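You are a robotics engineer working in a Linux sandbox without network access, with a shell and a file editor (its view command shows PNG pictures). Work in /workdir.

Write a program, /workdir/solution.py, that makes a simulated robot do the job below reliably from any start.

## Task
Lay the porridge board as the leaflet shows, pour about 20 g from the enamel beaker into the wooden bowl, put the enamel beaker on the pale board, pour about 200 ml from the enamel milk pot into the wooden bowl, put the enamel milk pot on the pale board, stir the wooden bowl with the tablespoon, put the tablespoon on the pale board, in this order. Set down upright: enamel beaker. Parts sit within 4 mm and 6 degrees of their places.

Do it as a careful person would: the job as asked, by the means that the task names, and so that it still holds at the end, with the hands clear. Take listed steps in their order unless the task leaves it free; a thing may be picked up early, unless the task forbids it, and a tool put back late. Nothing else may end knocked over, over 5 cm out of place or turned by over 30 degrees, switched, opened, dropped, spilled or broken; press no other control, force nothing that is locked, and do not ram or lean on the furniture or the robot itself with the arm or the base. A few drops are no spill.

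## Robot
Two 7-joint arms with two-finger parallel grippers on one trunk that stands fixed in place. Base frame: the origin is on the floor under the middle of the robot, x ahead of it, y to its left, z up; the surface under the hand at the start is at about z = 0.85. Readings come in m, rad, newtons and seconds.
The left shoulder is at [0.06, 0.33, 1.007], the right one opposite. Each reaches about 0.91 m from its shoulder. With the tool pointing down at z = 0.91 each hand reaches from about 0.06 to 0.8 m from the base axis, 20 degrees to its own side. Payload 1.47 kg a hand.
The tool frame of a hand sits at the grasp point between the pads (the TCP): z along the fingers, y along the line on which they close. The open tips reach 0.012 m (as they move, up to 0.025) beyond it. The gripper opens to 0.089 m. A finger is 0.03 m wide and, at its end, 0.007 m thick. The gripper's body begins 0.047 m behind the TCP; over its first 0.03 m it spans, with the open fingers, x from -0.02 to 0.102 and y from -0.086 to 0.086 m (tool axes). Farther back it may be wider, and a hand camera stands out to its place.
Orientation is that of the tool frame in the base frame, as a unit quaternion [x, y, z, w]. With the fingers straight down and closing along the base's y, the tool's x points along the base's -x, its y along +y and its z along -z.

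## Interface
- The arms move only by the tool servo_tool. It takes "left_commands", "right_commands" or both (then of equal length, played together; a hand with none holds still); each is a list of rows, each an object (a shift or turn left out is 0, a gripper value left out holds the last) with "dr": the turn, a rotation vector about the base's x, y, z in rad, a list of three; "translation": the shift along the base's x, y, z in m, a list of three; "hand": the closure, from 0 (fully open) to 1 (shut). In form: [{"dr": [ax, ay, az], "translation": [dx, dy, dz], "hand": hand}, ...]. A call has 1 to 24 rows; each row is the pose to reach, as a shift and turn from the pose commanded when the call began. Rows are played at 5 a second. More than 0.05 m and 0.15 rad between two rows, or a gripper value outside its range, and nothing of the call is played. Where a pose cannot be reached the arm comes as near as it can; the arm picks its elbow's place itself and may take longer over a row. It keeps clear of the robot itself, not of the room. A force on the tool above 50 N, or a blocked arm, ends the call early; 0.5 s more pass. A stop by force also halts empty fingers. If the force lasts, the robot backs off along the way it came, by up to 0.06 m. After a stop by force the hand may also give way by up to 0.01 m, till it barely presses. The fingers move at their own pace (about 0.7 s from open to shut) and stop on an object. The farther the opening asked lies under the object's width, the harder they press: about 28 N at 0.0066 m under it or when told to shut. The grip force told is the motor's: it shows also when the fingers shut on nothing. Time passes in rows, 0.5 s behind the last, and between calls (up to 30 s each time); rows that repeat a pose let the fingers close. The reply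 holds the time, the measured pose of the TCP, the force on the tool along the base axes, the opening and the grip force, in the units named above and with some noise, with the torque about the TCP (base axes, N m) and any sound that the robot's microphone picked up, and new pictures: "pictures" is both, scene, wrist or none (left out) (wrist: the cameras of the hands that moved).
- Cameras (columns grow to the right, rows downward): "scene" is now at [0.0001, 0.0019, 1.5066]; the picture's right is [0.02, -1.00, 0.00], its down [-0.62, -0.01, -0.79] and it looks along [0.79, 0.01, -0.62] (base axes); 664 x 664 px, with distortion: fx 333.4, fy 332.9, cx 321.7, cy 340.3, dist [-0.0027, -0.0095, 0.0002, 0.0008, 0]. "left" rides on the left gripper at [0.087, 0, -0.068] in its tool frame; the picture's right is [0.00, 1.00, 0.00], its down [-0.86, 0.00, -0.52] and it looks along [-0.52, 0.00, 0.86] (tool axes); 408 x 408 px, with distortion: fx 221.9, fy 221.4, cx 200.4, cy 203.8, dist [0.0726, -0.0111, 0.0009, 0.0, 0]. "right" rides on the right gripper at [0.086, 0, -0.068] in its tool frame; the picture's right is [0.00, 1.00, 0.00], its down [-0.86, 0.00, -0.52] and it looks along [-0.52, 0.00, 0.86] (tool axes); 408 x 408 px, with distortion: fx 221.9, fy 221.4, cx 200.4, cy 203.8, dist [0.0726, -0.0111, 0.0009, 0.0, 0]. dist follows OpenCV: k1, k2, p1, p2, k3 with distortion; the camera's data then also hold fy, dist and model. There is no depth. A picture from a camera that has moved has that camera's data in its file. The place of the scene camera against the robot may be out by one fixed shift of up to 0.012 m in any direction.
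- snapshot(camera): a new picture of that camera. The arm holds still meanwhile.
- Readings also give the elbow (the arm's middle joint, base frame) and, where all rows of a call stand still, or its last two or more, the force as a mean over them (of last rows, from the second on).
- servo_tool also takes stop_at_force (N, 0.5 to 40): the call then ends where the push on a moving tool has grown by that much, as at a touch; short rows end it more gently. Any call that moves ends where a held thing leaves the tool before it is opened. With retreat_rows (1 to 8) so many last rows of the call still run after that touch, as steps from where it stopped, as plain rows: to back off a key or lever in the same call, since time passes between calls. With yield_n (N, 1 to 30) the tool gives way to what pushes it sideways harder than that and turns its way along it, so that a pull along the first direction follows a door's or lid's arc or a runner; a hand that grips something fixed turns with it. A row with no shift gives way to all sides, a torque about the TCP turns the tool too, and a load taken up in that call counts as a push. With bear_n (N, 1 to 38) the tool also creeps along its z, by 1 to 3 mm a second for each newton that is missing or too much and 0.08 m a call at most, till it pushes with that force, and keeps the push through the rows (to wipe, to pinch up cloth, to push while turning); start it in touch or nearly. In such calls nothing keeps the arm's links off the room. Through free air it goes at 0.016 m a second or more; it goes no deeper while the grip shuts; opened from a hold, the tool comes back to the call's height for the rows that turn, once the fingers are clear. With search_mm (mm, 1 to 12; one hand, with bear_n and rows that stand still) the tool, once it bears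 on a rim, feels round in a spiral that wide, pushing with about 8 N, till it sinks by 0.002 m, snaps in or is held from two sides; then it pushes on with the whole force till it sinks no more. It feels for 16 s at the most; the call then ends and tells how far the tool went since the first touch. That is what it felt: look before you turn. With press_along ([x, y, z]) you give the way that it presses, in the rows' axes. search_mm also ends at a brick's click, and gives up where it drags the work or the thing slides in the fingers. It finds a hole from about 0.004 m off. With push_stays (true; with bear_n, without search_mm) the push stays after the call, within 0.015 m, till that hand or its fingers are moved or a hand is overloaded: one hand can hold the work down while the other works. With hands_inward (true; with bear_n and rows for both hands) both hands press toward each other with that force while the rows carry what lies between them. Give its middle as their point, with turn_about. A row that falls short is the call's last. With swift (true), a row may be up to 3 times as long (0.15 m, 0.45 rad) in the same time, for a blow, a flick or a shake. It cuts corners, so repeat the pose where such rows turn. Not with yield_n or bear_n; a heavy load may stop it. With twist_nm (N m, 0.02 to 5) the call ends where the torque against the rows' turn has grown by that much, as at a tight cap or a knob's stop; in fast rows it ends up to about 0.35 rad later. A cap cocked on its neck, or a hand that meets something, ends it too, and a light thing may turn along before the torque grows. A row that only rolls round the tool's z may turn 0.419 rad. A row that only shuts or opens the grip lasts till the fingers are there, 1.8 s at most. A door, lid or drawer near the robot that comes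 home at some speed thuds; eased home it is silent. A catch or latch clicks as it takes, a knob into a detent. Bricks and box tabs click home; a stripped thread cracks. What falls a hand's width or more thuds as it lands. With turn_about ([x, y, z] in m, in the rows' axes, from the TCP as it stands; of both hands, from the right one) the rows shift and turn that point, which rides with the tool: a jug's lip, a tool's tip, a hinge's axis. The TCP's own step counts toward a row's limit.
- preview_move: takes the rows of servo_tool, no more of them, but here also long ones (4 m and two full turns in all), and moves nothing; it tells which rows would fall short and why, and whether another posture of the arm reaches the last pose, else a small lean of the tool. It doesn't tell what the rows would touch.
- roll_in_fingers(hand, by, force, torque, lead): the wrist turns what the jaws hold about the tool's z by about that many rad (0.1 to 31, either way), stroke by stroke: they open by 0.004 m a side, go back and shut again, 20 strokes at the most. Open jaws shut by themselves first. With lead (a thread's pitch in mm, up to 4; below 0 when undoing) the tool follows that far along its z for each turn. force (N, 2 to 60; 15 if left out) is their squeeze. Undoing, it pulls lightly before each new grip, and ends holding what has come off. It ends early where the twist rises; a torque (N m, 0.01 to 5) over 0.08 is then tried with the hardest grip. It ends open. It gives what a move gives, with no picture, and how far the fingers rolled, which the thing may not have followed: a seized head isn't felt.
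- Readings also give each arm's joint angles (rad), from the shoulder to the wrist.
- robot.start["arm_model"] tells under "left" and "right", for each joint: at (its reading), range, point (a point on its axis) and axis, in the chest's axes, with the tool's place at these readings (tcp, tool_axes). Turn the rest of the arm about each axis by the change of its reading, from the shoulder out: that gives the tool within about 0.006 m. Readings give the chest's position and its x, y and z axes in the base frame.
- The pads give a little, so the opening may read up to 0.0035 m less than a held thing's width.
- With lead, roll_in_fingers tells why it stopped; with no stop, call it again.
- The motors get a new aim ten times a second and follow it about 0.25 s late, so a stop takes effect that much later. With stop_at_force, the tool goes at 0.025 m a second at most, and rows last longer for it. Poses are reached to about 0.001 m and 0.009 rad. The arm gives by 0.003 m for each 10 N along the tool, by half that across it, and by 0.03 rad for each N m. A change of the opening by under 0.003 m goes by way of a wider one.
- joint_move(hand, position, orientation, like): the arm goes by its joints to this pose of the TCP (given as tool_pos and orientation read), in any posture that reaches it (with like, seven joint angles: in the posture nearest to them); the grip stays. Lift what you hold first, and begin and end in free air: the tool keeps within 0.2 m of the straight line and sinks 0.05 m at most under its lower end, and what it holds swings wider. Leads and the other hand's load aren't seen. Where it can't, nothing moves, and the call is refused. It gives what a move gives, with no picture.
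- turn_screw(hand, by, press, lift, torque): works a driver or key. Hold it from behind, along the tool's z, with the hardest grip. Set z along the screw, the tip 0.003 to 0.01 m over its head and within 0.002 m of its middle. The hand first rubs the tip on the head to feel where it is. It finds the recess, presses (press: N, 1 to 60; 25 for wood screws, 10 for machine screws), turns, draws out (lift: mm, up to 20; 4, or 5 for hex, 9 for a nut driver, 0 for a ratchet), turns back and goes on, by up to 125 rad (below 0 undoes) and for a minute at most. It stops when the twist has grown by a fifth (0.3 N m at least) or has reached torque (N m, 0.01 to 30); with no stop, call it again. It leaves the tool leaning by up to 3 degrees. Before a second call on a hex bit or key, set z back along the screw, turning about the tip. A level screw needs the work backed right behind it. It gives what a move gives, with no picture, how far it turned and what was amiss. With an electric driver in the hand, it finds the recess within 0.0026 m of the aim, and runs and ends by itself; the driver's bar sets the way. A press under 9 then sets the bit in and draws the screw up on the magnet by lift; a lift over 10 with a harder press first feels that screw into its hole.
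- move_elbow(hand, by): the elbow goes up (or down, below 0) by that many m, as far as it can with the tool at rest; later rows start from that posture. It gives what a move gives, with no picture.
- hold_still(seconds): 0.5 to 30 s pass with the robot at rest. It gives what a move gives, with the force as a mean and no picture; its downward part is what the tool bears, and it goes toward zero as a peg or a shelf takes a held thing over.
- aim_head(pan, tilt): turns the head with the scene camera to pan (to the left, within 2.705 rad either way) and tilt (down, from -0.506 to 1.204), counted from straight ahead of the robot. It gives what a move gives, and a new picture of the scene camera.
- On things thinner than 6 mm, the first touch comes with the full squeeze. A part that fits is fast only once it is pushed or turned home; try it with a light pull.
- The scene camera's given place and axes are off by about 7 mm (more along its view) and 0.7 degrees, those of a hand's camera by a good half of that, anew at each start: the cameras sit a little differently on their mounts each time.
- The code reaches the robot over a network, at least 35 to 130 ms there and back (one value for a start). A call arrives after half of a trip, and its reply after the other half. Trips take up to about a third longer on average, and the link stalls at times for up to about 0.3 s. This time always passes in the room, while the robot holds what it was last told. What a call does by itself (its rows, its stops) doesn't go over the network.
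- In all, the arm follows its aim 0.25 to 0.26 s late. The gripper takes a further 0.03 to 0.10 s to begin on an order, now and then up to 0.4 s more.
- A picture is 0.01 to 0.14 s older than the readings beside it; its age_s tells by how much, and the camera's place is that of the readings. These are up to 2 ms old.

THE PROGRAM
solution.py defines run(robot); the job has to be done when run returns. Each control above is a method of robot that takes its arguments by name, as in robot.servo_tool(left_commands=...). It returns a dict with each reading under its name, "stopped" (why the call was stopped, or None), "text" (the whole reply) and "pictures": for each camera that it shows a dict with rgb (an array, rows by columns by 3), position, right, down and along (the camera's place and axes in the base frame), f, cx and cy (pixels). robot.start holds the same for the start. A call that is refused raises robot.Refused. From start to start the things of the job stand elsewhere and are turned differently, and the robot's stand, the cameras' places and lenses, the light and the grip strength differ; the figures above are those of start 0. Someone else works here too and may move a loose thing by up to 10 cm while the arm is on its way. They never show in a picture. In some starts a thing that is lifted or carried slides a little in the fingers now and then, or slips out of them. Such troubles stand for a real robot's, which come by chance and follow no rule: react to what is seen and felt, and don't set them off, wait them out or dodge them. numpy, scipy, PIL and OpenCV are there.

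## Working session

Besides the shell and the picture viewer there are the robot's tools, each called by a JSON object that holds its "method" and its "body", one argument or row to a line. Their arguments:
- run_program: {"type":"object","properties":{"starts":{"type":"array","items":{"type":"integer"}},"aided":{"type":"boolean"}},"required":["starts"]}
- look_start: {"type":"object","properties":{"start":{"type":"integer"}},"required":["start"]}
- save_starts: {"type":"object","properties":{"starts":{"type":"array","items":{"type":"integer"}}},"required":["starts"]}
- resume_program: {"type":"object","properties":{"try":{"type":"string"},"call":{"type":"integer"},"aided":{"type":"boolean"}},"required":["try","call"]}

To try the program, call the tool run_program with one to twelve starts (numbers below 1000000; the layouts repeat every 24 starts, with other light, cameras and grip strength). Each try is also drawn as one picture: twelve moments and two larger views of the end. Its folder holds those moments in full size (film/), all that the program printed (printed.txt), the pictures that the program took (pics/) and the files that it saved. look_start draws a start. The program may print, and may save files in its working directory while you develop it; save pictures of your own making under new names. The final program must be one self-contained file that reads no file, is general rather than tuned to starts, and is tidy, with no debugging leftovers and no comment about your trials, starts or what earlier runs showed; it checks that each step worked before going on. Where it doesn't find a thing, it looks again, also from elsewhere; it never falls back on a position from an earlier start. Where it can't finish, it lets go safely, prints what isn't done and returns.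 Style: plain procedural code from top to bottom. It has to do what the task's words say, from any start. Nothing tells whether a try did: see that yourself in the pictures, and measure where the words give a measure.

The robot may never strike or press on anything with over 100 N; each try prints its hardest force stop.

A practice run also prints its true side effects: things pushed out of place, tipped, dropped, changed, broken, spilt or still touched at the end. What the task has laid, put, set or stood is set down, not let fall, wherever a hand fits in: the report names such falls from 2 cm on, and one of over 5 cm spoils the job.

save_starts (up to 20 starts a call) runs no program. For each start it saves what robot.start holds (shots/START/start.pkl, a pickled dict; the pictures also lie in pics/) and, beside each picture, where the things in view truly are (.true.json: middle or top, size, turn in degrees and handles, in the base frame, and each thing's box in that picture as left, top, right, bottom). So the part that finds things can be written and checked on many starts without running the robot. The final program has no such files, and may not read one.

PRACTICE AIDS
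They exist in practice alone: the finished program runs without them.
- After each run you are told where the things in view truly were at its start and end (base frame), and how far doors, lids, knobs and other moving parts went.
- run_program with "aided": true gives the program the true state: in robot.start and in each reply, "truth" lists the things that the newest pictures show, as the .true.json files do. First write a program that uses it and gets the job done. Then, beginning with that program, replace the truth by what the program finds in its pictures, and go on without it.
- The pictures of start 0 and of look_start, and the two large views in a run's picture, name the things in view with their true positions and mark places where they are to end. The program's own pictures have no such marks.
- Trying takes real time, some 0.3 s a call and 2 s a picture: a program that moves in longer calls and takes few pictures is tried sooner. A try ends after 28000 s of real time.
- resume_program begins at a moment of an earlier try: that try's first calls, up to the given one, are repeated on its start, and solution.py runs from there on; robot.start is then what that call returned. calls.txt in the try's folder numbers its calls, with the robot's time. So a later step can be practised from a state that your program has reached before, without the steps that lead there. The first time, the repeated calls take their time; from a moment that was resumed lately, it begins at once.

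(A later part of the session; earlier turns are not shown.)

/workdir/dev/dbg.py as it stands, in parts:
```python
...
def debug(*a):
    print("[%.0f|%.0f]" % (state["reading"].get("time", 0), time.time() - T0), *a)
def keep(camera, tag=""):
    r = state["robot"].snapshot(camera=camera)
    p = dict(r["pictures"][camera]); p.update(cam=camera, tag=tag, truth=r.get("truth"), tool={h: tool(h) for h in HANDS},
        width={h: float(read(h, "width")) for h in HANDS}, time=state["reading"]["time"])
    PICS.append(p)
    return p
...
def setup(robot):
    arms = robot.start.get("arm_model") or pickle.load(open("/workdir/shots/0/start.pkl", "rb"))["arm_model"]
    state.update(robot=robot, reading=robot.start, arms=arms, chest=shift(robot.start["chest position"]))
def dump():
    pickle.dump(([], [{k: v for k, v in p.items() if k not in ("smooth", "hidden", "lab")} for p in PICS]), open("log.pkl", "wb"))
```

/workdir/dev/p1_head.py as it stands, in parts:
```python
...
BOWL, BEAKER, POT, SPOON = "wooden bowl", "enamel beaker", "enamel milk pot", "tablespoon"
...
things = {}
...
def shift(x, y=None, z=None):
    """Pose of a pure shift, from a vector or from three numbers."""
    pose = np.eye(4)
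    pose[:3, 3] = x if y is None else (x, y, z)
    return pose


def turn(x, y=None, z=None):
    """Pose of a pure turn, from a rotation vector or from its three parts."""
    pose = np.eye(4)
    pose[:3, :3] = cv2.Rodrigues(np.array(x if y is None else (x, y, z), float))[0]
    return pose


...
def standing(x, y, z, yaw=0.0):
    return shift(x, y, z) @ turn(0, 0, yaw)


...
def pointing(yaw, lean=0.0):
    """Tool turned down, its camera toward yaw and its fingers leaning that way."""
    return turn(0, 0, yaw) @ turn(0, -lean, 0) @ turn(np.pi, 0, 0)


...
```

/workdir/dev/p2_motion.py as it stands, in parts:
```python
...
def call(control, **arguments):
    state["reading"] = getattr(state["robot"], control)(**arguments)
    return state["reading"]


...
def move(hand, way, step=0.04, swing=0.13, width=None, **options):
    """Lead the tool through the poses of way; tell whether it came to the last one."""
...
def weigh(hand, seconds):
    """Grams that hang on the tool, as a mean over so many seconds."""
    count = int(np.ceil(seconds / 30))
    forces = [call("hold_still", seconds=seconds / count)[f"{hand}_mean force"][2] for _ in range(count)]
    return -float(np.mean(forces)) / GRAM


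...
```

View /tmp/m0.png

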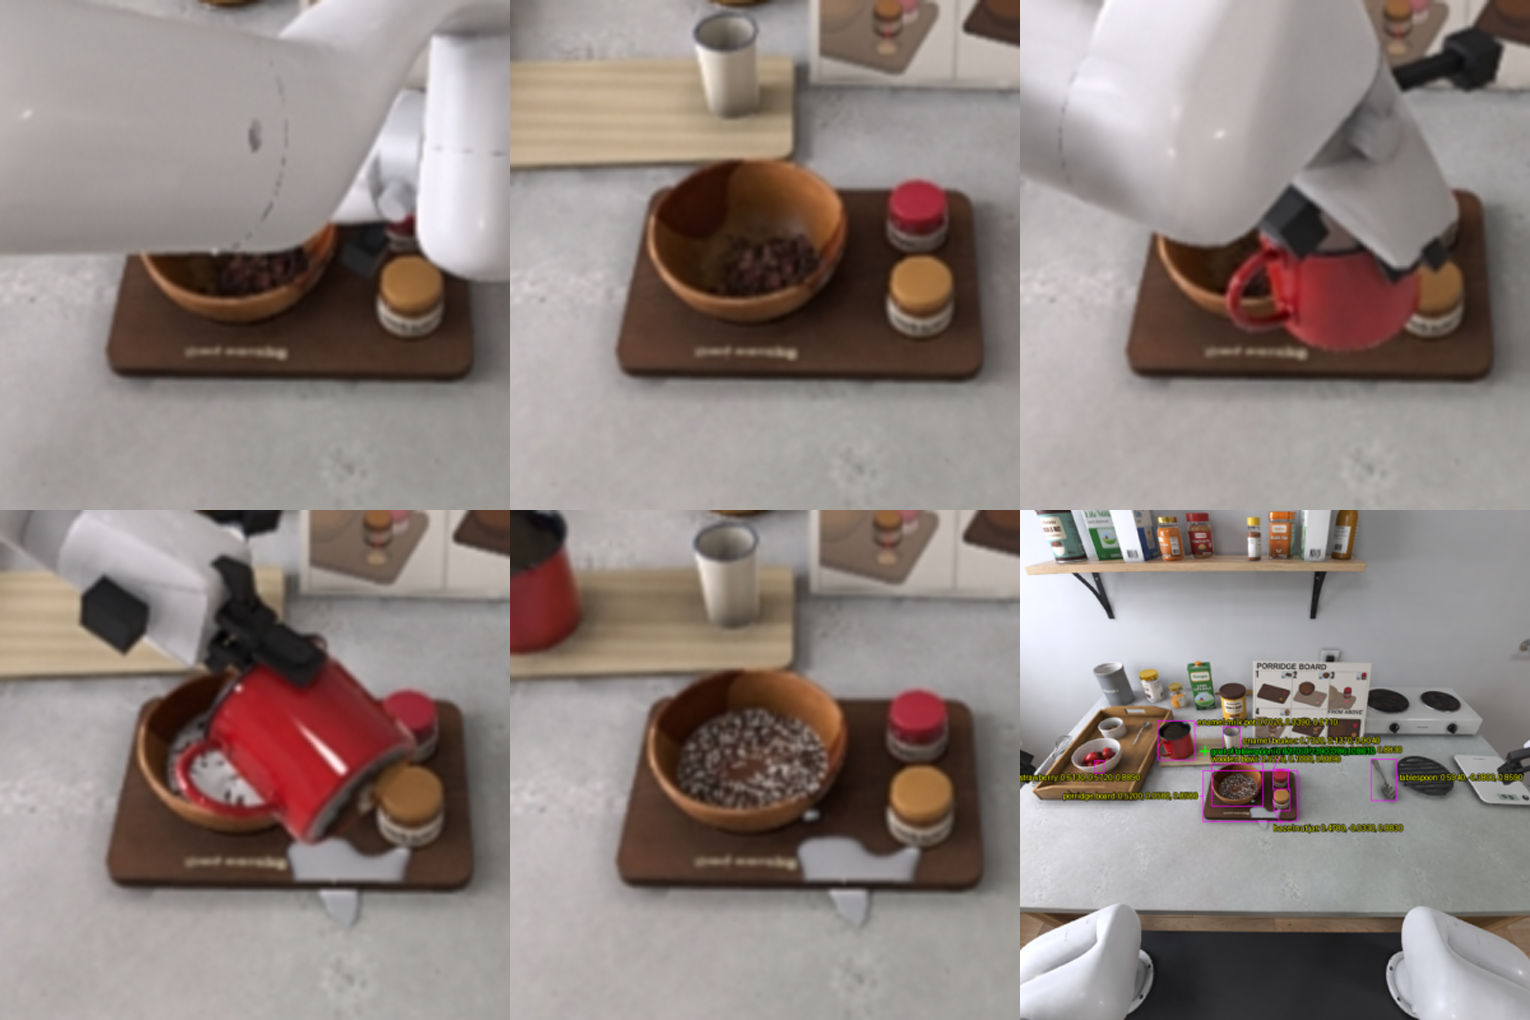

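```bash
cd /workdir; sed -n '78,100p' runs/008_start0/calls.txt | tr '\n' ';'; echo; sed -n '120,152p' runs/008_start0/calls.txt | tr '\n' ';'; cat > dev/e5.py <<'EOF'
def run(robot):
    setup(robot)
    try: go()
    finally: dump()
def go():
    h='left'
    things[BOWL]=standing(0.522,0.1,0.857); phi=4.18879
    grip=np.linalg.inv(shift(0,0,0.062)@pointing(0,np.radians(60))@shift(0,0,-0.006))
    def at(t):
        back=np.interp(t,[0,60,130],[0.02,0.015,0.0]); up=np.interp(t,[0,60,100,130],[0.175,0.125,0.105,0.12])
        return standing(*things[BOWL][:3,3],phi)@shift(-back,0,up)@turn(0,np.radians(t),0)@np.linalg.inv(grip@shift(0.0275,0,0.085))
    debug('full',weigh(h,90)); keep(h,'full')
    move(h,[at(t) for t in (30,60,90)],swing=0.08); move(h,[at(96),at(102)],swing=0.03); keep(h,'102')
    axis=(at(102)@grip)[:3,2]
    for k,(amp,n) in enumerate([(4,3),(6,3),(8,3),(8,3),(10,3),(10,3),(10,3),(12,3),(12,3),(12,3),(14,3),(14,3)]):
        rows=[{'translation':(axis*amp*1e-3*s).tolist()} for s in [-1,1]*n]+[{}]
        call('servo_tool',left_commands=rows); debug(amp,n,round(weigh(h,15),1)); keep(h,f'{k} amp {amp}')
    move(h,[at(115),at(130)],swing=0.05); debug('empty',weigh(h,90)); keep(h,'empty')
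EOF
cat dev/p1_head.py dev/p2_motion.py dev/p3_plan.py dev/dbg.py dev/e5.py > solution.py
```

```text
78 166.9 s servo_tool;79 167.9 s servo_tool;80 168.0 s snapshot;81 171.6 s servo_tool;82 202.2 s hold_still;83 202.3 s snapshot;84 207.8 s servo_tool;85 208.6 s servo_tool;86 215.2 s hold_still;87 215.4 s snapshot;88 218.0 s servo_tool;89 224.6 s hold_still;90 224.7 s snapshot;91 226.9 s servo_tool;92 233.5 s hold_still;93 233.6 s snapshot;94 235.5 s servo_tool;95 242.1 s hold_still;96 242.2 s snapshot;97 243.8 s servo_tool;98 250.5 s hold_still;99 250.6 s snapshot;100 252.2 s servo_tool;
120 309.2 s servo_tool;121 339.8 s hold_still;122 339.9 s snapshot;123 343.2 s servo_tool;124 345.7 s servo_tool;125 347.1 s servo_tool;126 348.1 s servo_tool;127 351.1 s servo_tool;128 353.5 s joint_move;129 353.6 s snapshot;130 360.7 s servo_tool;131 361.5 s servo_tool;132 362.3 s servo_tool;133 363.1 s servo_tool;134 363.3 s snapshot;135 367.2 s servo_tool;136 368.6 s servo_tool;137 369.6 s servo_tool;138 369.8 s snapshot;139 373.3 s servo_tool;140 404.0 s hold_still;141 404.1 s snapshot;142 407.7 s servo_tool;143 411.3 s hold_still;144 411.4 s snapshot;145 413.9 s servo_tool;146 417.5 s hold_still;147 417.6 s snapshot;148 419.0 s servo_tool;149 422.7 s hold_still;150 422.8 s snapshot;151 424.2 s servo_tool;152 427.8 s hold_still;
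```

```bash
cd /workdir; ls -la . dev runs; cat dev/p1_head.py dev/p2_motion.py
```

```text
.:
total 48
drwxr-xr-x  7 agent agent  4096 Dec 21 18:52 .
drwxr-xr-x 22 root  root   4096 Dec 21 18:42 ..
drwxr-xr-x  2 agent agent  4096 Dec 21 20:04 dev
drwxr-xr-x  2 agent agent  4096 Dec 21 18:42 pics
drwxr-xr-x  8 agent agent  4096 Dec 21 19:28 runs
drwxr-xr-x 26 agent agent  4096 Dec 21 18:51 shots
-rw-r--r--  1 agent agent 19127 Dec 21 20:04 solution.py
drwxr-xr-x  3 agent agent  4096 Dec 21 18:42 start0

dev:
total 72
drwxr-xr-x 2 agent agent 4096 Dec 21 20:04 .
drwxr-xr-x 7 agent agent 4096 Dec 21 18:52 ..
-rw-r--r-- 1 agent agent 3842 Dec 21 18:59 base.py
-rw-r--r-- 1 agent agent 1480 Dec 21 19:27 dbg.py
-rw-r--r-- 1 agent agent 1878 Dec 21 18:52 e1.py
-rw-r--r-- 1 agent agent 1886 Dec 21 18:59 e2.py
-rw-r--r-- 1 agent agent 3043 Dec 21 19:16 e3.py
-rw-r--r-- 1 agent agent 5026 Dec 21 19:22 e4.py
-rw-r--r-- 1 agent agent 1059 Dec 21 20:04 e5.py
-rw-r--r-- 1 agent agent 3787 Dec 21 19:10 p1_head.py
-rw-r--r-- 1 agent agent 4981 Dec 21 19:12 p2_motion.py
-rw-r--r-- 1 agent agent 7820 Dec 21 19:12 p3_plan.py
-rw-r--r-- 1 agent agent  855 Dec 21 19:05 sheet.py
-rw-r--r-- 1 agent agent 5167 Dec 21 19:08 vis.py

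runs:
total 32
drwxr-xr-x 8 agent agent 4096 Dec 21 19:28 .
drwxr-xr-x 7 agent agent 4096 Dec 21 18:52 ..
drwxr-xr-x 4 agent agent 4096 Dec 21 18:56 003_start0
drwxr-xr-x 4 agent agent 4096 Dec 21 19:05 004_start0
drwxr-xr-x 4 agent agent 4096 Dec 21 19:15 005_start0
drwxr-xr-x 4 agent agent 4096 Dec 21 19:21 006_start0
drwxr-xr-x 4 agent agent 4096 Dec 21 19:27 007_start0
drwxr-xr-x 4 agent agent 4096 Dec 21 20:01 008_start0
"""Lay the porridge board, pour from the beaker and the milk pot, stir, and clear the tools away."""
import cv2
import numpy as np
from scipy.spatial.transform import Rotation

TABLE = 0.85
UP = np.array([0.0, 0.0, 1.0])
HANDS = ("left", "right")
SIDE = {"left": 1.0, "right": -1.0}
OPEN = 0.089
GRAM = 0.00981

BOARD, PALE = "porridge board", "pale board"
BOWL, BEAKER, POT, SPOON = "wooden bowl", "enamel beaker", "enamel milk pot", "tablespoon"
RASPBERRY, HAZELNUT = "raspberry jar", "hazelnut jar"
JARS = (RASPBERRY, HAZELNUT)

# Length, width, thickness and corner radius of the two boards.
SLAB = {BOARD: (0.28, 0.19, 0.016, 0.019), PALE: (0.32, 0.15, 0.011, 0.01)}
# The leaflet's parts in their order, each with the middle of its recess in the board's frame.
RECESS = {BOWL: (-0.04, 0.0, 0.007), RASPBERRY: (0.092, 0.042, 0.007), HAZELNUT: (0.092, -0.042, 0.007)}
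# Outer wall of each round thing as (radius, height), from the foot to the top.
JAR_WALL = ((0.022, 0.0), (0.024, 0.003), (0.024, 0.03), (0.0236, 0.042), (0.0225, 0.052))
WALL = {
    BOWL: ((0.038, 0.0), (0.051, 0.01), (0.063, 0.025), (0.0717, 0.04), (0.076, 0.055), (0.0757, 0.063)),
    BEAKER: ((0.0225, 0.0), (0.0275, 0.085)),
    POT: ((0.046, 0.0), (0.051, 0.006), (0.052, 0.094), (0.055, 0.098)),
    RASPBERRY: JAR_WALL,
    HAZELNUT: JAR_WALL,
}

state = {}
things = {}


class Trouble(Exception):
    """A step cannot be finished."""


# ---------------------------------------------------------------- geometry


def shift(x, y=None, z=None):
    """Pose of a pure shift, from a vector or from three numbers."""
    pose = np.eye(4)
    pose[:3, 3] = x if y is None else (x, y, z)
    return pose


def turn(x, y=None, z=None):
    """Pose of a pure turn, from a rotation vector or from its three parts."""
    pose = np.eye(4)
    pose[:3, :3] = cv2.Rodrigues(np.array(x if y is None else (x, y, z), float))[0]
    return pose


def turn_between(a, b):
    """Rotation vectors, in the base frame, that take poses a to poses b."""
    matrix = b[..., :3, :3] @ np.swapaxes(a[..., :3, :3], -1, -2)
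    return Rotation.from_matrix(matrix.reshape(-1, 3, 3)).as_rotvec().reshape(matrix.shape[:-1])


def moved(pose, points):
    return np.asarray(points) @ np.swapaxes(pose[..., :3, :3], -1, -2) + pose[..., None, :3, 3]


def standing(x, y, z, yaw=0.0):
    return shift(x, y, z) @ turn(0, 0, yaw)


def yaw_of(pose):
    return np.arctan2(pose[1, 0], pose[0, 0])


def tilt_of(pose):
    return np.arccos(np.clip(pose[2, 2], -1, 1))


def apart(a, b):
    return np.linalg.norm(a[:2, 3] - b[:2, 3])


def pointing(yaw, lean=0.0):
    """Tool turned down, its camera toward yaw and its fingers leaning that way."""
    return turn(0, 0, yaw) @ turn(0, -lean, 0) @ turn(np.pi, 0, 0)


def degrees(*values):
    return np.radians(np.hstack(values))


def ring(radius, z, count=48):
    angle = np.arange(count) * 2 * np.pi / count
    return np.c_[radius * np.cos(angle), radius * np.sin(angle), np.full(count, z)]


def between(ways, step, swing):
    """Poses along each way (ways: n x waypoints x 4 x 4), without its first, and the leg of each."""
    poses, legs = [], []
    for leg in range(ways.shape[1] - 1):
        a, b = ways[:, leg], ways[:, leg + 1]
        line, twist = b[:, :3, 3] - a[:, :3, 3], turn_between(a, b)
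        length = max(np.linalg.norm(line, axis=1).max() / step, np.linalg.norm(twist, axis=1).max() / swing)
        count = max(1, int(np.ceil(length)))
        for part in np.arange(1, count + 1) / count:
            pose = a.copy()
            pose[:, :3, :3] = Rotation.from_rotvec(twist * part).as_matrix() @ a[:, :3, :3]
            pose[:, :3, 3] += line * part
            poses.append(pose)
            legs.append(leg)
    return np.stack(poses, 1), np.array(legs)


# ---------------------------------------------------------------- readings and moves


def call(control, **arguments):
    state["reading"] = getattr(state["robot"], control)(**arguments)
    return state["reading"]


def read(hand, what):
    return np.array(state["reading"][f"{hand}_{what}"])


def tool(hand):
    pose = shift(read(hand, "tool_pos"))
    pose[:3, :3] = Rotation.from_quat(read(hand, "orientation")).as_matrix()
    return pose


def closure(width):
    return float(np.clip(1 - width / OPEN, 0, 1))


def move(hand, way, step=0.04, swing=0.13, width=None, **options):
    """Lead the tool through the poses of way; tell whether it came to the last one."""
    poses = between(np.array([[tool(hand), *way]]), step, swing)[0][0]
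    for first in range(0, len(poses), 24):
        begin = tool(hand)
        part = poses[first:first + 24]
        rows = [{"translation": (p[:3, 3] - begin[:3, 3]).tolist(), "dr": turn_between(begin, p).tolist()} for p in part]
        if width is not None:
            rows[0]["hand"] = closure(width)
        reply = call("servo_tool", **{f"{hand}_commands": rows}, **options)
        end = tool(hand)
        off = np.linalg.norm(end[:3, 3] - part[-1, :3, 3]) + 0.1 * np.linalg.norm(turn_between(end, part[-1]))
        if reply["stopped"] or off > 0.009:
            debug("move ended", hand, reply["stopped"], off, read(hand, "joint angles"))
            return False
    return True


def set_fingers(hand, width):
    call("servo_tool", **{f"{hand}_commands": [{"hand": closure(width)}] * 2})
    return float(read(hand, "width"))


def weigh(hand, seconds):
    """Grams that hang on the tool, as a mean over so many seconds."""
    count = int(np.ceil(seconds / 30))
    forces = [call("hold_still", seconds=seconds / count)[f"{hand}_mean force"][2] for _ in range(count)]
    return -float(np.mean(forces)) / GRAM


# ---------------------------------------------------------------- arm model


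def chain(hand, joints):
    """Tool poses, and a point on and the direction of each joint's axis, for n x 7 joint angles."""
    model = state["arms"][hand]
    link = np.tile(state["chest"], (len(joints), 1, 1))
    points, axes = [], []
    for index in range(7):
        point, axis = np.array(model["point"][index]), np.array(model["axis"][index])
        axis /= np.linalg.norm(axis)
        points.append(link[:, :3, :3] @ point + link[:, :3, 3])
        axes.append(link[:, :3, :3] @ axis)
        cross = np.cross(np.eye(3), axis)
        angle = (joints[:, index] - model["at"][index])[:, None, None]
        joint = np.tile(np.eye(4), (len(joints), 1, 1))
        joint[:, :3, :3] += np.sin(angle) * cross + (1 - np.cos(angle)) * (cross @ cross)
        joint[:, :3, 3] = point - joint[:, :3, :3] @ point
        link = link @ joint
    end = shift(model["tcp"])
    end[:3, :3] = np.transpose(model["tool_axes"])
    return link @ end, np.stack(points, 1), np.stack(axes, 1)


def follow(hand, joints, poses):
    """Joint angles, misses and joint places as the arm follows n x k poses with the least joint motion."""
    low, high = np.transpose(state["arms"][hand]["range"])
    joints = np.tile(joints, (len(poses), 1))
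    trail, misses, places = [], [], []
    for goal in np.swapaxes(poses, 0, 1):
        for attempt in range(4):
            pose, points, axes = chain(hand, joints)
            twist = 0.5 * np.cross(pose[:, :3, :3], goal[:, :3, :3], axis=1).sum(2)
            error = np.c_[goal[:, :3, 3] - pose[:, :3, 3], 0.3 * twist]
            if attempt < 3:
                lever = np.concatenate([np.cross(axes, pose[:, None, :3, 3] - points), 0.3 * axes], 2)
                normal = np.swapaxes(lever, 1, 2) @ lever + 1e-4 * np.eye(6)
                change = (lever @ np.linalg.solve(normal, error[..., None]))[..., 0]
                joints = np.clip(joints + np.clip(change, -0.3, 0.3), low, high)
        trail.append(joints)
        misses.append(np.linalg.norm(error, axis=1))
        places.append(points)
    return np.stack(trail, 1), np.stack(misses, 1), np.stack(places, 1)


def rest_posture(hand):
    """Joint angles with the elbow up and the hand high beside the work, out of the head camera's view."""
    return np.array([-0.45, -0.9, 0.0, 2.2, 0.0, 1.5, -0.45])


def rest(hand):
    """Raise the hand, draw it back, and put the arm into its resting posture."""
    posture = rest_posture(hand)
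    if np.abs(read(hand, "joint angles") - posture).max() < 0.15:
        return
    goal = chain(hand, posture[None])[0][0]
    pose = tool(hand)
    if pose[0, 3] > 0.42 or pose[2, 3] < 1.1:
        clear = pose.copy()
        clear[2, 3] = max(pose[2, 3], 1.04)
        back = pose.copy()
        back[:3, 3] = (min(pose[0, 3], 0.4), 0.7 * pose[1, 3] + 0.3 * goal[1, 3], 1.14)
        move(hand, [clear, back])
    call("joint_move", hand=hand, position=goal[:3, 3].tolist(),
         orientation=Rotation.from_matrix(goal[:3, :3]).as_quat().tolist(), like=posture.tolist())
```

```bash
cd /workdir; cat dev/p3_plan.py dev/dbg.py
```

```text
# ---------------------------------------------------------------- room to move


def block(pose, low, high):
    """A box between two corners in the frame of pose, as its inverse middle pose and half sizes."""
    low, high = np.array(low), np.array(high)
    return np.linalg.inv(pose @ shift((low + high) / 2)), (high - low) / 2


def note_surroundings():
    """Keep clear of the tray, the stores, the leaflet, the hot plate and the trivet round the pale board."""
    origin = shift(*things[PALE][:2, 3], TABLE)
    state["surroundings"] = [
        block(origin, (-0.24, 0.18, 0), (0.3, 0.6, 0.065)),
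        block(origin, (0.17, -0.2, 0), (0.6, 0.8, 0.6)),
        block(origin @ shift(0.03, 0, 0) @ turn(0, 0.25, 0), (0, -0.61, 0), (0.3, -0.17, 0.3)),
        block(origin, (0.09, -1.1, 0), (0.5, -0.6, 0.1)),
        block(origin, (-0.23, -1.1, 0), (-0.01, -0.67, 0.022)),
    ]


def beyond(excess):
    """Distance from a box, given by how much each coordinate exceeds its half size."""
    return np.linalg.norm(np.maximum(excess, 0), axis=-1) + np.minimum(excess.max(-1), 0)


def gap_to_block(points, inverse, half):
    return beyond(np.abs(points @ inverse[:3, :3].T + inverse[:3, 3]) - half)


def gap_to_thing(points, name):
    pose = things[name]
    if name in SLAB:
        length, width, height, _ = SLAB[name]
        return gap_to_block(points, *block(pose, (-length / 2, -width / 2, 0), (length / 2, width / 2, height)))
    if name == SPOON:
        return gap_to_block(points, *block(pose, (-0.1, -0.018, 0), (0.1, 0.018, 0.018)))
    local = (points - pose[:3, 3]) @ pose[:3, :3]
    section = np.stack([np.hypot(local[..., 0], local[..., 1]), local[..., 2]], -1)
    wall = np.array(WALL[name])
    if name == BOWL:
        gaps = []
        for a, b in zip(np.r_[[[0, 0]], wall[:-1]], wall):
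            along = np.clip((section - a) @ (b - a) / ((b - a) @ (b - a)), 0, 1)
            gaps.append(np.linalg.norm(section - a - along[..., None] * (b - a), axis=-1))
        return np.min(gaps, 0) - 0.002
    radius, height = wall.max(0)
    gap = beyond(np.abs(section - (0, height / 2)) - (radius, height / 2))
    if name == POT:
        gap = np.minimum(gap, gap_to_block(points, *block(pose, (0.05, -0.005, 0.035), (0.095, 0.005, 0.095))))
    return gap


def gap_to_tall(points, without):
    gaps = [gap_to_block(points, *box) for box in state["surroundings"]]
    gaps += [gap_to_thing(points, name) for name in things if name != without and name not in SLAB]
    return np.min(gaps, 0)


def gap_to_flat(points):
    return np.min([points[..., 2] - TABLE] + [gap_to_thing(points, name) for name in SLAB if name in things], 0)


def tip_reach(width):
    """How far the finger tips stand beyond the TCP at this opening."""
    return np.sqrt(0.055 ** 2 - (width / 2 - 0.009) ** 2) - 0.03


def gripper_balls(width):
    """Balls (x, y, z, radius) in the tool frame that cover the fingers, the body and the camera."""
    finger = [(0.0115, 0.0035, 0.0035, 0.0035), (0.01, 0.005, 0.018, 0.005), (0.008, 0.008, 0.034, 0.008),
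              (0.003, 0.016, 0.048, 0.014), (0.003, 0.026, 0.061, 0.017)]
    balls = [(front * x, side * (width / 2 + y), tip_reach(width) - back, radius)
             for x, y, back, radius in finger for side in (-1, 1) for front in (-1, 1)]
    for side in (-1, 1):
        balls += [(0, side * 0.045, -0.08, 0.024), (0, side * 0.018, -0.068, 0.022), (0, side * 0.02, -0.115, 0.044)]
    balls += [(0, 0, -0.16, 0.048), (0, 0, -0.21, 0.05), (0, 0, -0.26, 0.055)]
    return np.array(balls + [(0.085, 0, -0.066, 0.026), (0.066, 0, -0.105, 0.018)])


def skin(name):
    """Points on a thing's surface, in its own frame."""
    if name == SPOON:
        return np.array([(x, y, 0.008) for x, y in ((-0.1, 0), (-0.05, 0), (0, 0), (0.065, 0.02), (0.065, -0.02), (0.1, 0))])
    radii, heights = np.transpose(WALL[name])
    levels = np.linspace(0, heights[-1], 3)
    points = [ring(np.interp(z, heights, radii), z, 8 if name in JARS else 14) for z in levels]
    if name == POT:
        points.append([(0.075, 0, 0.04), (0.095, 0, 0.065), (0.075, 0, 0.092)])
    return np.concatenate(points)


def clearance(poses, width, name, grips, held):
    """Least room round the gripper and its load (grips: its pose in the tool, at the poses marked held)."""
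    balls = gripper_balls(width)
    points = moved(poses, balls[:, :3])
    room = (gap_to_tall(points, name) - balls[:, 3]).min((1, 2))
    floor = (gap_to_flat(points) - balls[:, 3] * np.where(balls[:, 3] > 0.02, 1.15, 1)).min((1, 2))
    if held.any():
        load = moved(poses[:, held] @ grips[:, None], skin(name))
        room = np.minimum(room, gap_to_tall(load, name).min((1, 2)) + 0.004)
    return np.where(floor < -0.0005, -1.0, room)


def stretch(hand, poses):
    """Least distance from the shoulder to the wrist that each pose calls for."""
    model = state["arms"][hand]
    shoulder = moved(state["chest"], [model["point"][0]])[0]
    local = ((shoulder - poses[..., :3, 3])[..., None, :] @ poses[..., :3, :3])[..., 0, :]
    return np.hypot(np.hypot(local[..., 0], local[..., 1]) - 0.076, local[..., 2] + 0.247)


def choose(hand, ways, costs, width, name=None, grips=None, held=(), joints=None, least=0.004):
    """Index and cost of the best of the ways that the arm can follow with room to spare, or None.

    held lists the waypoints that are approached with the thing in the fingers.
    """
    joints = read(hand, "joint angles") if joints is None else joints
    ways, costs = np.asarray(ways), np.array(costs, float)
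    grips = np.broadcast_to(np.eye(4) if grips is None else grips, (len(ways), 4, 4))
    reach = stretch(hand, ways).max(1)
    costs += 30 * np.maximum(reach - 0.6, 0)
    order = np.argsort(costs)
    order = order[reach[order] < 0.641]
    low, high = np.transpose(state["arms"][hand]["range"])
    begin = chain(hand, joints[None])[0]
    for first in range(0, min(len(order), 4000), 800):
        group = order[first:first + 800]
        room = clearance(ways[group], width, name, grips[group], np.isin(np.arange(ways.shape[1]), held))
        ranked = np.argsort(costs[group] + 120 * np.maximum(0.025 - room, 0))
        group = group[ranked[room[ranked] > least]]
        for batch in np.array_split(group, 1 + len(group) // 100)[:3]:
            if not len(batch):
                continue
            poses, legs = between(np.concatenate([np.tile(begin, (len(batch), 1, 1, 1)), ways[batch]], 1), 0.03, 0.15)
            trail, misses, places = follow(hand, joints, poses)
            room = clearance(poses, width, name, grips[batch], np.isin(legs, held))
            forearm = np.stack([places[:, :, 3] * part + places[:, :, 5] * (1 - part) for part in (0, 0.33, 0.67, 1)], 2)
            arm_room = np.minimum(gap_to_tall(forearm, None), forearm[..., 2] - TABLE).min((1, 2)) - 0.065
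            margin = np.minimum(trail - low, high - trail).min((1, 2))
            travel = np.linalg.norm(np.diff(trail, axis=1), axis=2)
            total = (costs[batch] + 120 * np.maximum(0.025 - room, 0) + 3 * np.maximum(0.4 - margin, 0)
                     + 0.1 * travel.sum(1) + 3 * np.maximum(travel.max(1, initial=0) - 0.3, 0)
                     + 8 * np.maximum(0.12 - arm_room, 0))
            good = (misses.max(1) < 0.0015) & (room > least) & (arm_room > 0.02) & (margin > 0.07)
            if good.any():
                best = np.argmin(np.where(good, total, np.inf))
                debug("chose", hand, name, "cost %.2f room %.3f arm %.3f margin %.2f jerk %.2f reach %.3f of %d" % (
                    total[best], room[best], arm_room[best], margin[best], travel[best].max(initial=0), reach[batch[best]], good.sum()))
                return batch[best], total[best]
    debug("no way", hand, name, len(ways), len(order))
    return None


import pickle, time, sys
np.set_printoptions(precision=4, suppress=True, linewidth=170)
PICS = []; T0 = time.time()
def debug(*a):
    print("[%.0f|%.0f]" % (state["reading"].get("time", 0), time.time() - T0), *a)
def keep(camera, tag=""):
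    r = state["robot"].snapshot(camera=camera)
    p = dict(r["pictures"][camera]); p.update(cam=camera, tag=tag, truth=r.get("truth"), tool={h: tool(h) for h in HANDS},
        width={h: float(read(h, "width")) for h in HANDS}, time=state["reading"]["time"])
    PICS.append(p)
    return p
def true_pose(t):
    n = t["name"]; yaw = np.radians(t["yaw"])
    if n == PALE: return standing(*t.get("top", t.get("centre"))[:2], TABLE, yaw)
    c = np.array(t["centre"]); T = standing(c[0], c[1], c[2] - t["size"][2] / 2, yaw)
    return T @ shift(-0.02, 0, 0) if n == POT else T
def see_truth(camera="scene", tag=""):
    p = keep(camera, tag)
    for t in p["truth"]:
        if t["name"] in (BOARD, PALE, BOWL, BEAKER, POT, SPOON, *JARS): things[t["name"]] = true_pose(t)
    return {t["name"]: (t.get("centre"), t.get("yaw"), t.get("tilt")) for t in p["truth"]}
def setup(robot):
    arms = robot.start.get("arm_model") or pickle.load(open("/workdir/shots/0/start.pkl", "rb"))["arm_model"]
    state.update(robot=robot, reading=robot.start, arms=arms, chest=shift(robot.start["chest position"]))
def dump():
    pickle.dump(([], [{k: v for k, v in p.items() if k not in ("smooth", "hidden", "lab")} for p in PICS]), open("log.pkl", "wb"))
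```

```bash
cd /workdir; cat dev/e4.py dev/e5.py
```

```text
def run(robot):
    setup(robot)
    try: go()
    finally: dump()
def raised(T,z):
    T=T.copy(); T[2,3]=z; return T
def grasps(name):
    out=[]
    for a in degrees(np.arange(0,360,15)):
        if name==BEAKER:
            for l in (50,60,70): out.append((things[name]@shift(0,0,0.062)@pointing(a,np.radians(l))@shift(0,0,-0.006),abs(l-60)/30))
        if name==POT and 0.9<abs((a+np.pi)%(2*np.pi)-np.pi)<2.3:
            for s in (1,-1):
                for l in (0,20): out.append((things[name]@turn(0,0,a)@shift(0.0515,0,0.084)@pointing(s*np.pi/2,np.radians(l))@shift(0,0,-0.008),l/40))
    return out
def lip_frame(name,grip):
    t=np.linalg.inv(grip); d=-t[:2,3] if name==POT else t[:2,2]
    r,h=WALL[name][-1]
    return turn(0,0,np.arctan2(d[1],d[0]))@shift(r,0,h)
def pour_pose(name,grip,phi,tilt):
    t=np.degrees(tilt)
    if name==POT: back=np.interp(t,[0,45,75],[0.05,0.035,0.025]); up=np.interp(t,[0,25,45,75],[0.185,0.16,0.115,0.09])
    else: back=np.interp(t,[0,60,130],[0.02,0.015,0.0]); up=np.interp(t,[0,60,100,130],[0.175,0.125,0.105,0.12])
    lip=standing(*things[BOWL][:3,3],phi)@shift(-back,0,up)@turn(0,tilt,0)
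    return lip@np.linalg.inv(grip@lip_frame(name,grip))
def take(hand,name,tails,width):
    ways=[];costs=[];grips=[];opts=[]
    for g,c in grasps(name):
        grip=np.linalg.inv(g)@things[name]
        for tail,tc,o in tails(grip):
            ways.append([g@shift(0,0,-0.08) if name==POT else shift(0,0,0.04)@g@shift(0,0,-0.04),g,shift(0,0,0.02)@g]+tail); costs.append(c+tc); grips.append(grip); opts.append(o)
    r=choose(hand,ways,costs,width,name,np.array(grips),range(2,len(ways[0])))
    if r is None: return None
    k=r[0]; w=ways[k]; print('grasp',w[1][:3,3],w[1][:3,2],w[1][:3,0],opts[k])
    was=things[name]; move(hand,w[:1],width=width); a=tool(hand)
    for i in range(3): call('servo_tool',**{hand+'_commands':[{}]}); print('settle',(tool(hand)-a)[:3,3]*1000,(tool(hand)-w[0])[:3,3]*1000)
    see_truth(hand,name+' pre')
    if apart(was,things[name])>0.003:
        debug('moved',name,things[name][:3,3]); return take(hand,name,tails,width)
    move(hand,w[1:2],step=0.02,stop_at_force=6)
    debug('closed',set_fingers(hand,0),read(hand,'grip_force'))
    move(hand,w[2:3],step=0.02); print(see_truth(hand,name+' lifted').get(name))
    return w,grips[k],opts[k]
def relay(name,width):
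    def tails(grip):
        back=np.linalg.inv(grip)
        for dy in degrees(np.arange(-120,121,30)):
            for x,y in ((0.36,-0.05),(0.33,0.05),(0.33,0.15)):
                end=standing(x,y,TABLE,yaw_of(things[name])+dy)
                yield [raised(things[name],0.975)@back,raised(end,0.975)@back,end@back],0.2*abs(dy)-2*y,None
    w,grip,_=take('right',name,tails,width)
    move('right',w[3:5]+[shift(0,0,0.012)@w[5]],step=0.025,swing=0.1); print(see_truth('right',name+' over').get(name))
    move('right',[shift(0,0,-0.01)@w[5]],step=0.003,stop_at_force=4); debug('down',tool('right')[:3,3]-w[5][:3,3],read('right','wrist_force'))
    set_fingers('right',width); move('right',[tool('right')@shift(0,0,-0.08)]); rest('right'); print(see_truth().get(name))
def pour(name,width,tilts,key):
    def tails(grip):
        for phi in degrees(np.arange(0,360,20)):
            yield [raised(things[name],0.945)@np.linalg.inv(grip)]+[pour_pose(name,grip,phi,t) for t in degrees(key)],0,phi
    r=take('left',name,tails,width)
    if r is None:
        relay(name,width); r=take('left',name,tails,width)
    w,grip,phi=r; h='left'
    move(h,w[3:5],step=0.025,swing=0.1); debug('full',weigh(h,30),read(h,'ft_torque'),read(h,'width')); keep('scene','before')
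    last=0
    for t in tilts:
        move(h,[pour_pose(name,grip,phi,np.radians(u)) for u in np.linspace(last,t,2+int(abs(t-last)/15))[1:]],swing=0.05 if t-last>10 else 0.02); last=t
        g=weigh(h,6 if name==BEAKER else 3); debug(t,round(g,1),read(h,'width'),state['reading'].get('sound'),see_truth(h,f'{name} {t}').get(name))
    keep('scene','tilted')
    move(h,[pour_pose(name,grip,phi,np.radians(u)) for u in np.linspace(last,0,8)[1:]],swing=0.08); debug('after',weigh(h,30)); keep(h,'after')
    ways=[];costs=[];back=np.linalg.inv(grip); now=tool(h)@grip
    for dy in degrees(np.arange(-180,181,20)):
        for u in (-0.1,0.1):
            end=standing(*moved(things[PALE],[(u,0,0.011)])[0],yaw_of(now)+dy)
            ways.append([raised(end,0.945)@back,end@back]); costs.append(0.2*abs(dy))
    k,c=choose(h,ways,costs,width,name,grip,(0,1)); w=ways[k]
    move(h,[w[0],shift(0,0,0.012)@w[1]],step=0.025,swing=0.1)
    move(h,[shift(0,0,-0.01)@w[1]],step=0.003,stop_at_force=4); debug('down',tool(h)[:3,3]-w[1][:3,3],read(h,'wrist_force'))
    set_fingers(h,width); move(h,[shift(0,0,0.04)@tool(h)@shift(0,0,-0.04) if name==BEAKER else tool(h)@shift(0,0,-0.06)]); rest(h); print(see_truth().get(name))
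def go():
    see_truth(); note_surroundings()
    pour(BEAKER,0.085,(70,80,88,94,100,105,110,115,120,125,130),(0,45,90,130))
    pour(POT,0.035,(35,44,48,52,56,60,64,68,71),(0,25,50,80))
def run(robot):
    setup(robot)
    try: go()
    finally: dump()
def go():
    h='left'
    things[BOWL]=standing(0.522,0.1,0.857); phi=4.18879
    grip=np.linalg.inv(shift(0,0,0.062)@pointing(0,np.radians(60))@shift(0,0,-0.006))
    def at(t):
        back=np.interp(t,[0,60,130],[0.02,0.015,0.0]); up=np.interp(t,[0,60,100,130],[0.175,0.125,0.105,0.12])
        return standing(*things[BOWL][:3,3],phi)@shift(-back,0,up)@turn(0,np.radians(t),0)@np.linalg.inv(grip@shift(0.0275,0,0.085))
    debug('full',weigh(h,90)); keep(h,'full')
    move(h,[at(t) for t in (30,60,90)],swing=0.08); move(h,[at(96),at(102)],swing=0.03); keep(h,'102')
    axis=(at(102)@grip)[:3,2]
    for k,(amp,n) in enumerate([(4,3),(6,3),(8,3),(8,3),(10,3),(10,3),(10,3),(12,3),(12,3),(12,3),(14,3),(14,3)]):
        rows=[{'translation':(axis*amp*1e-3*s).tolist()} for s in [-1,1]*n]+[{}]
        call('servo_tool',left_commands=rows); debug(amp,n,round(weigh(h,15),1)); keep(h,f'{k} amp {amp}')
    move(h,[at(115),at(130)],swing=0.05); debug('empty',weigh(h,90)); keep(h,'empty')
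```

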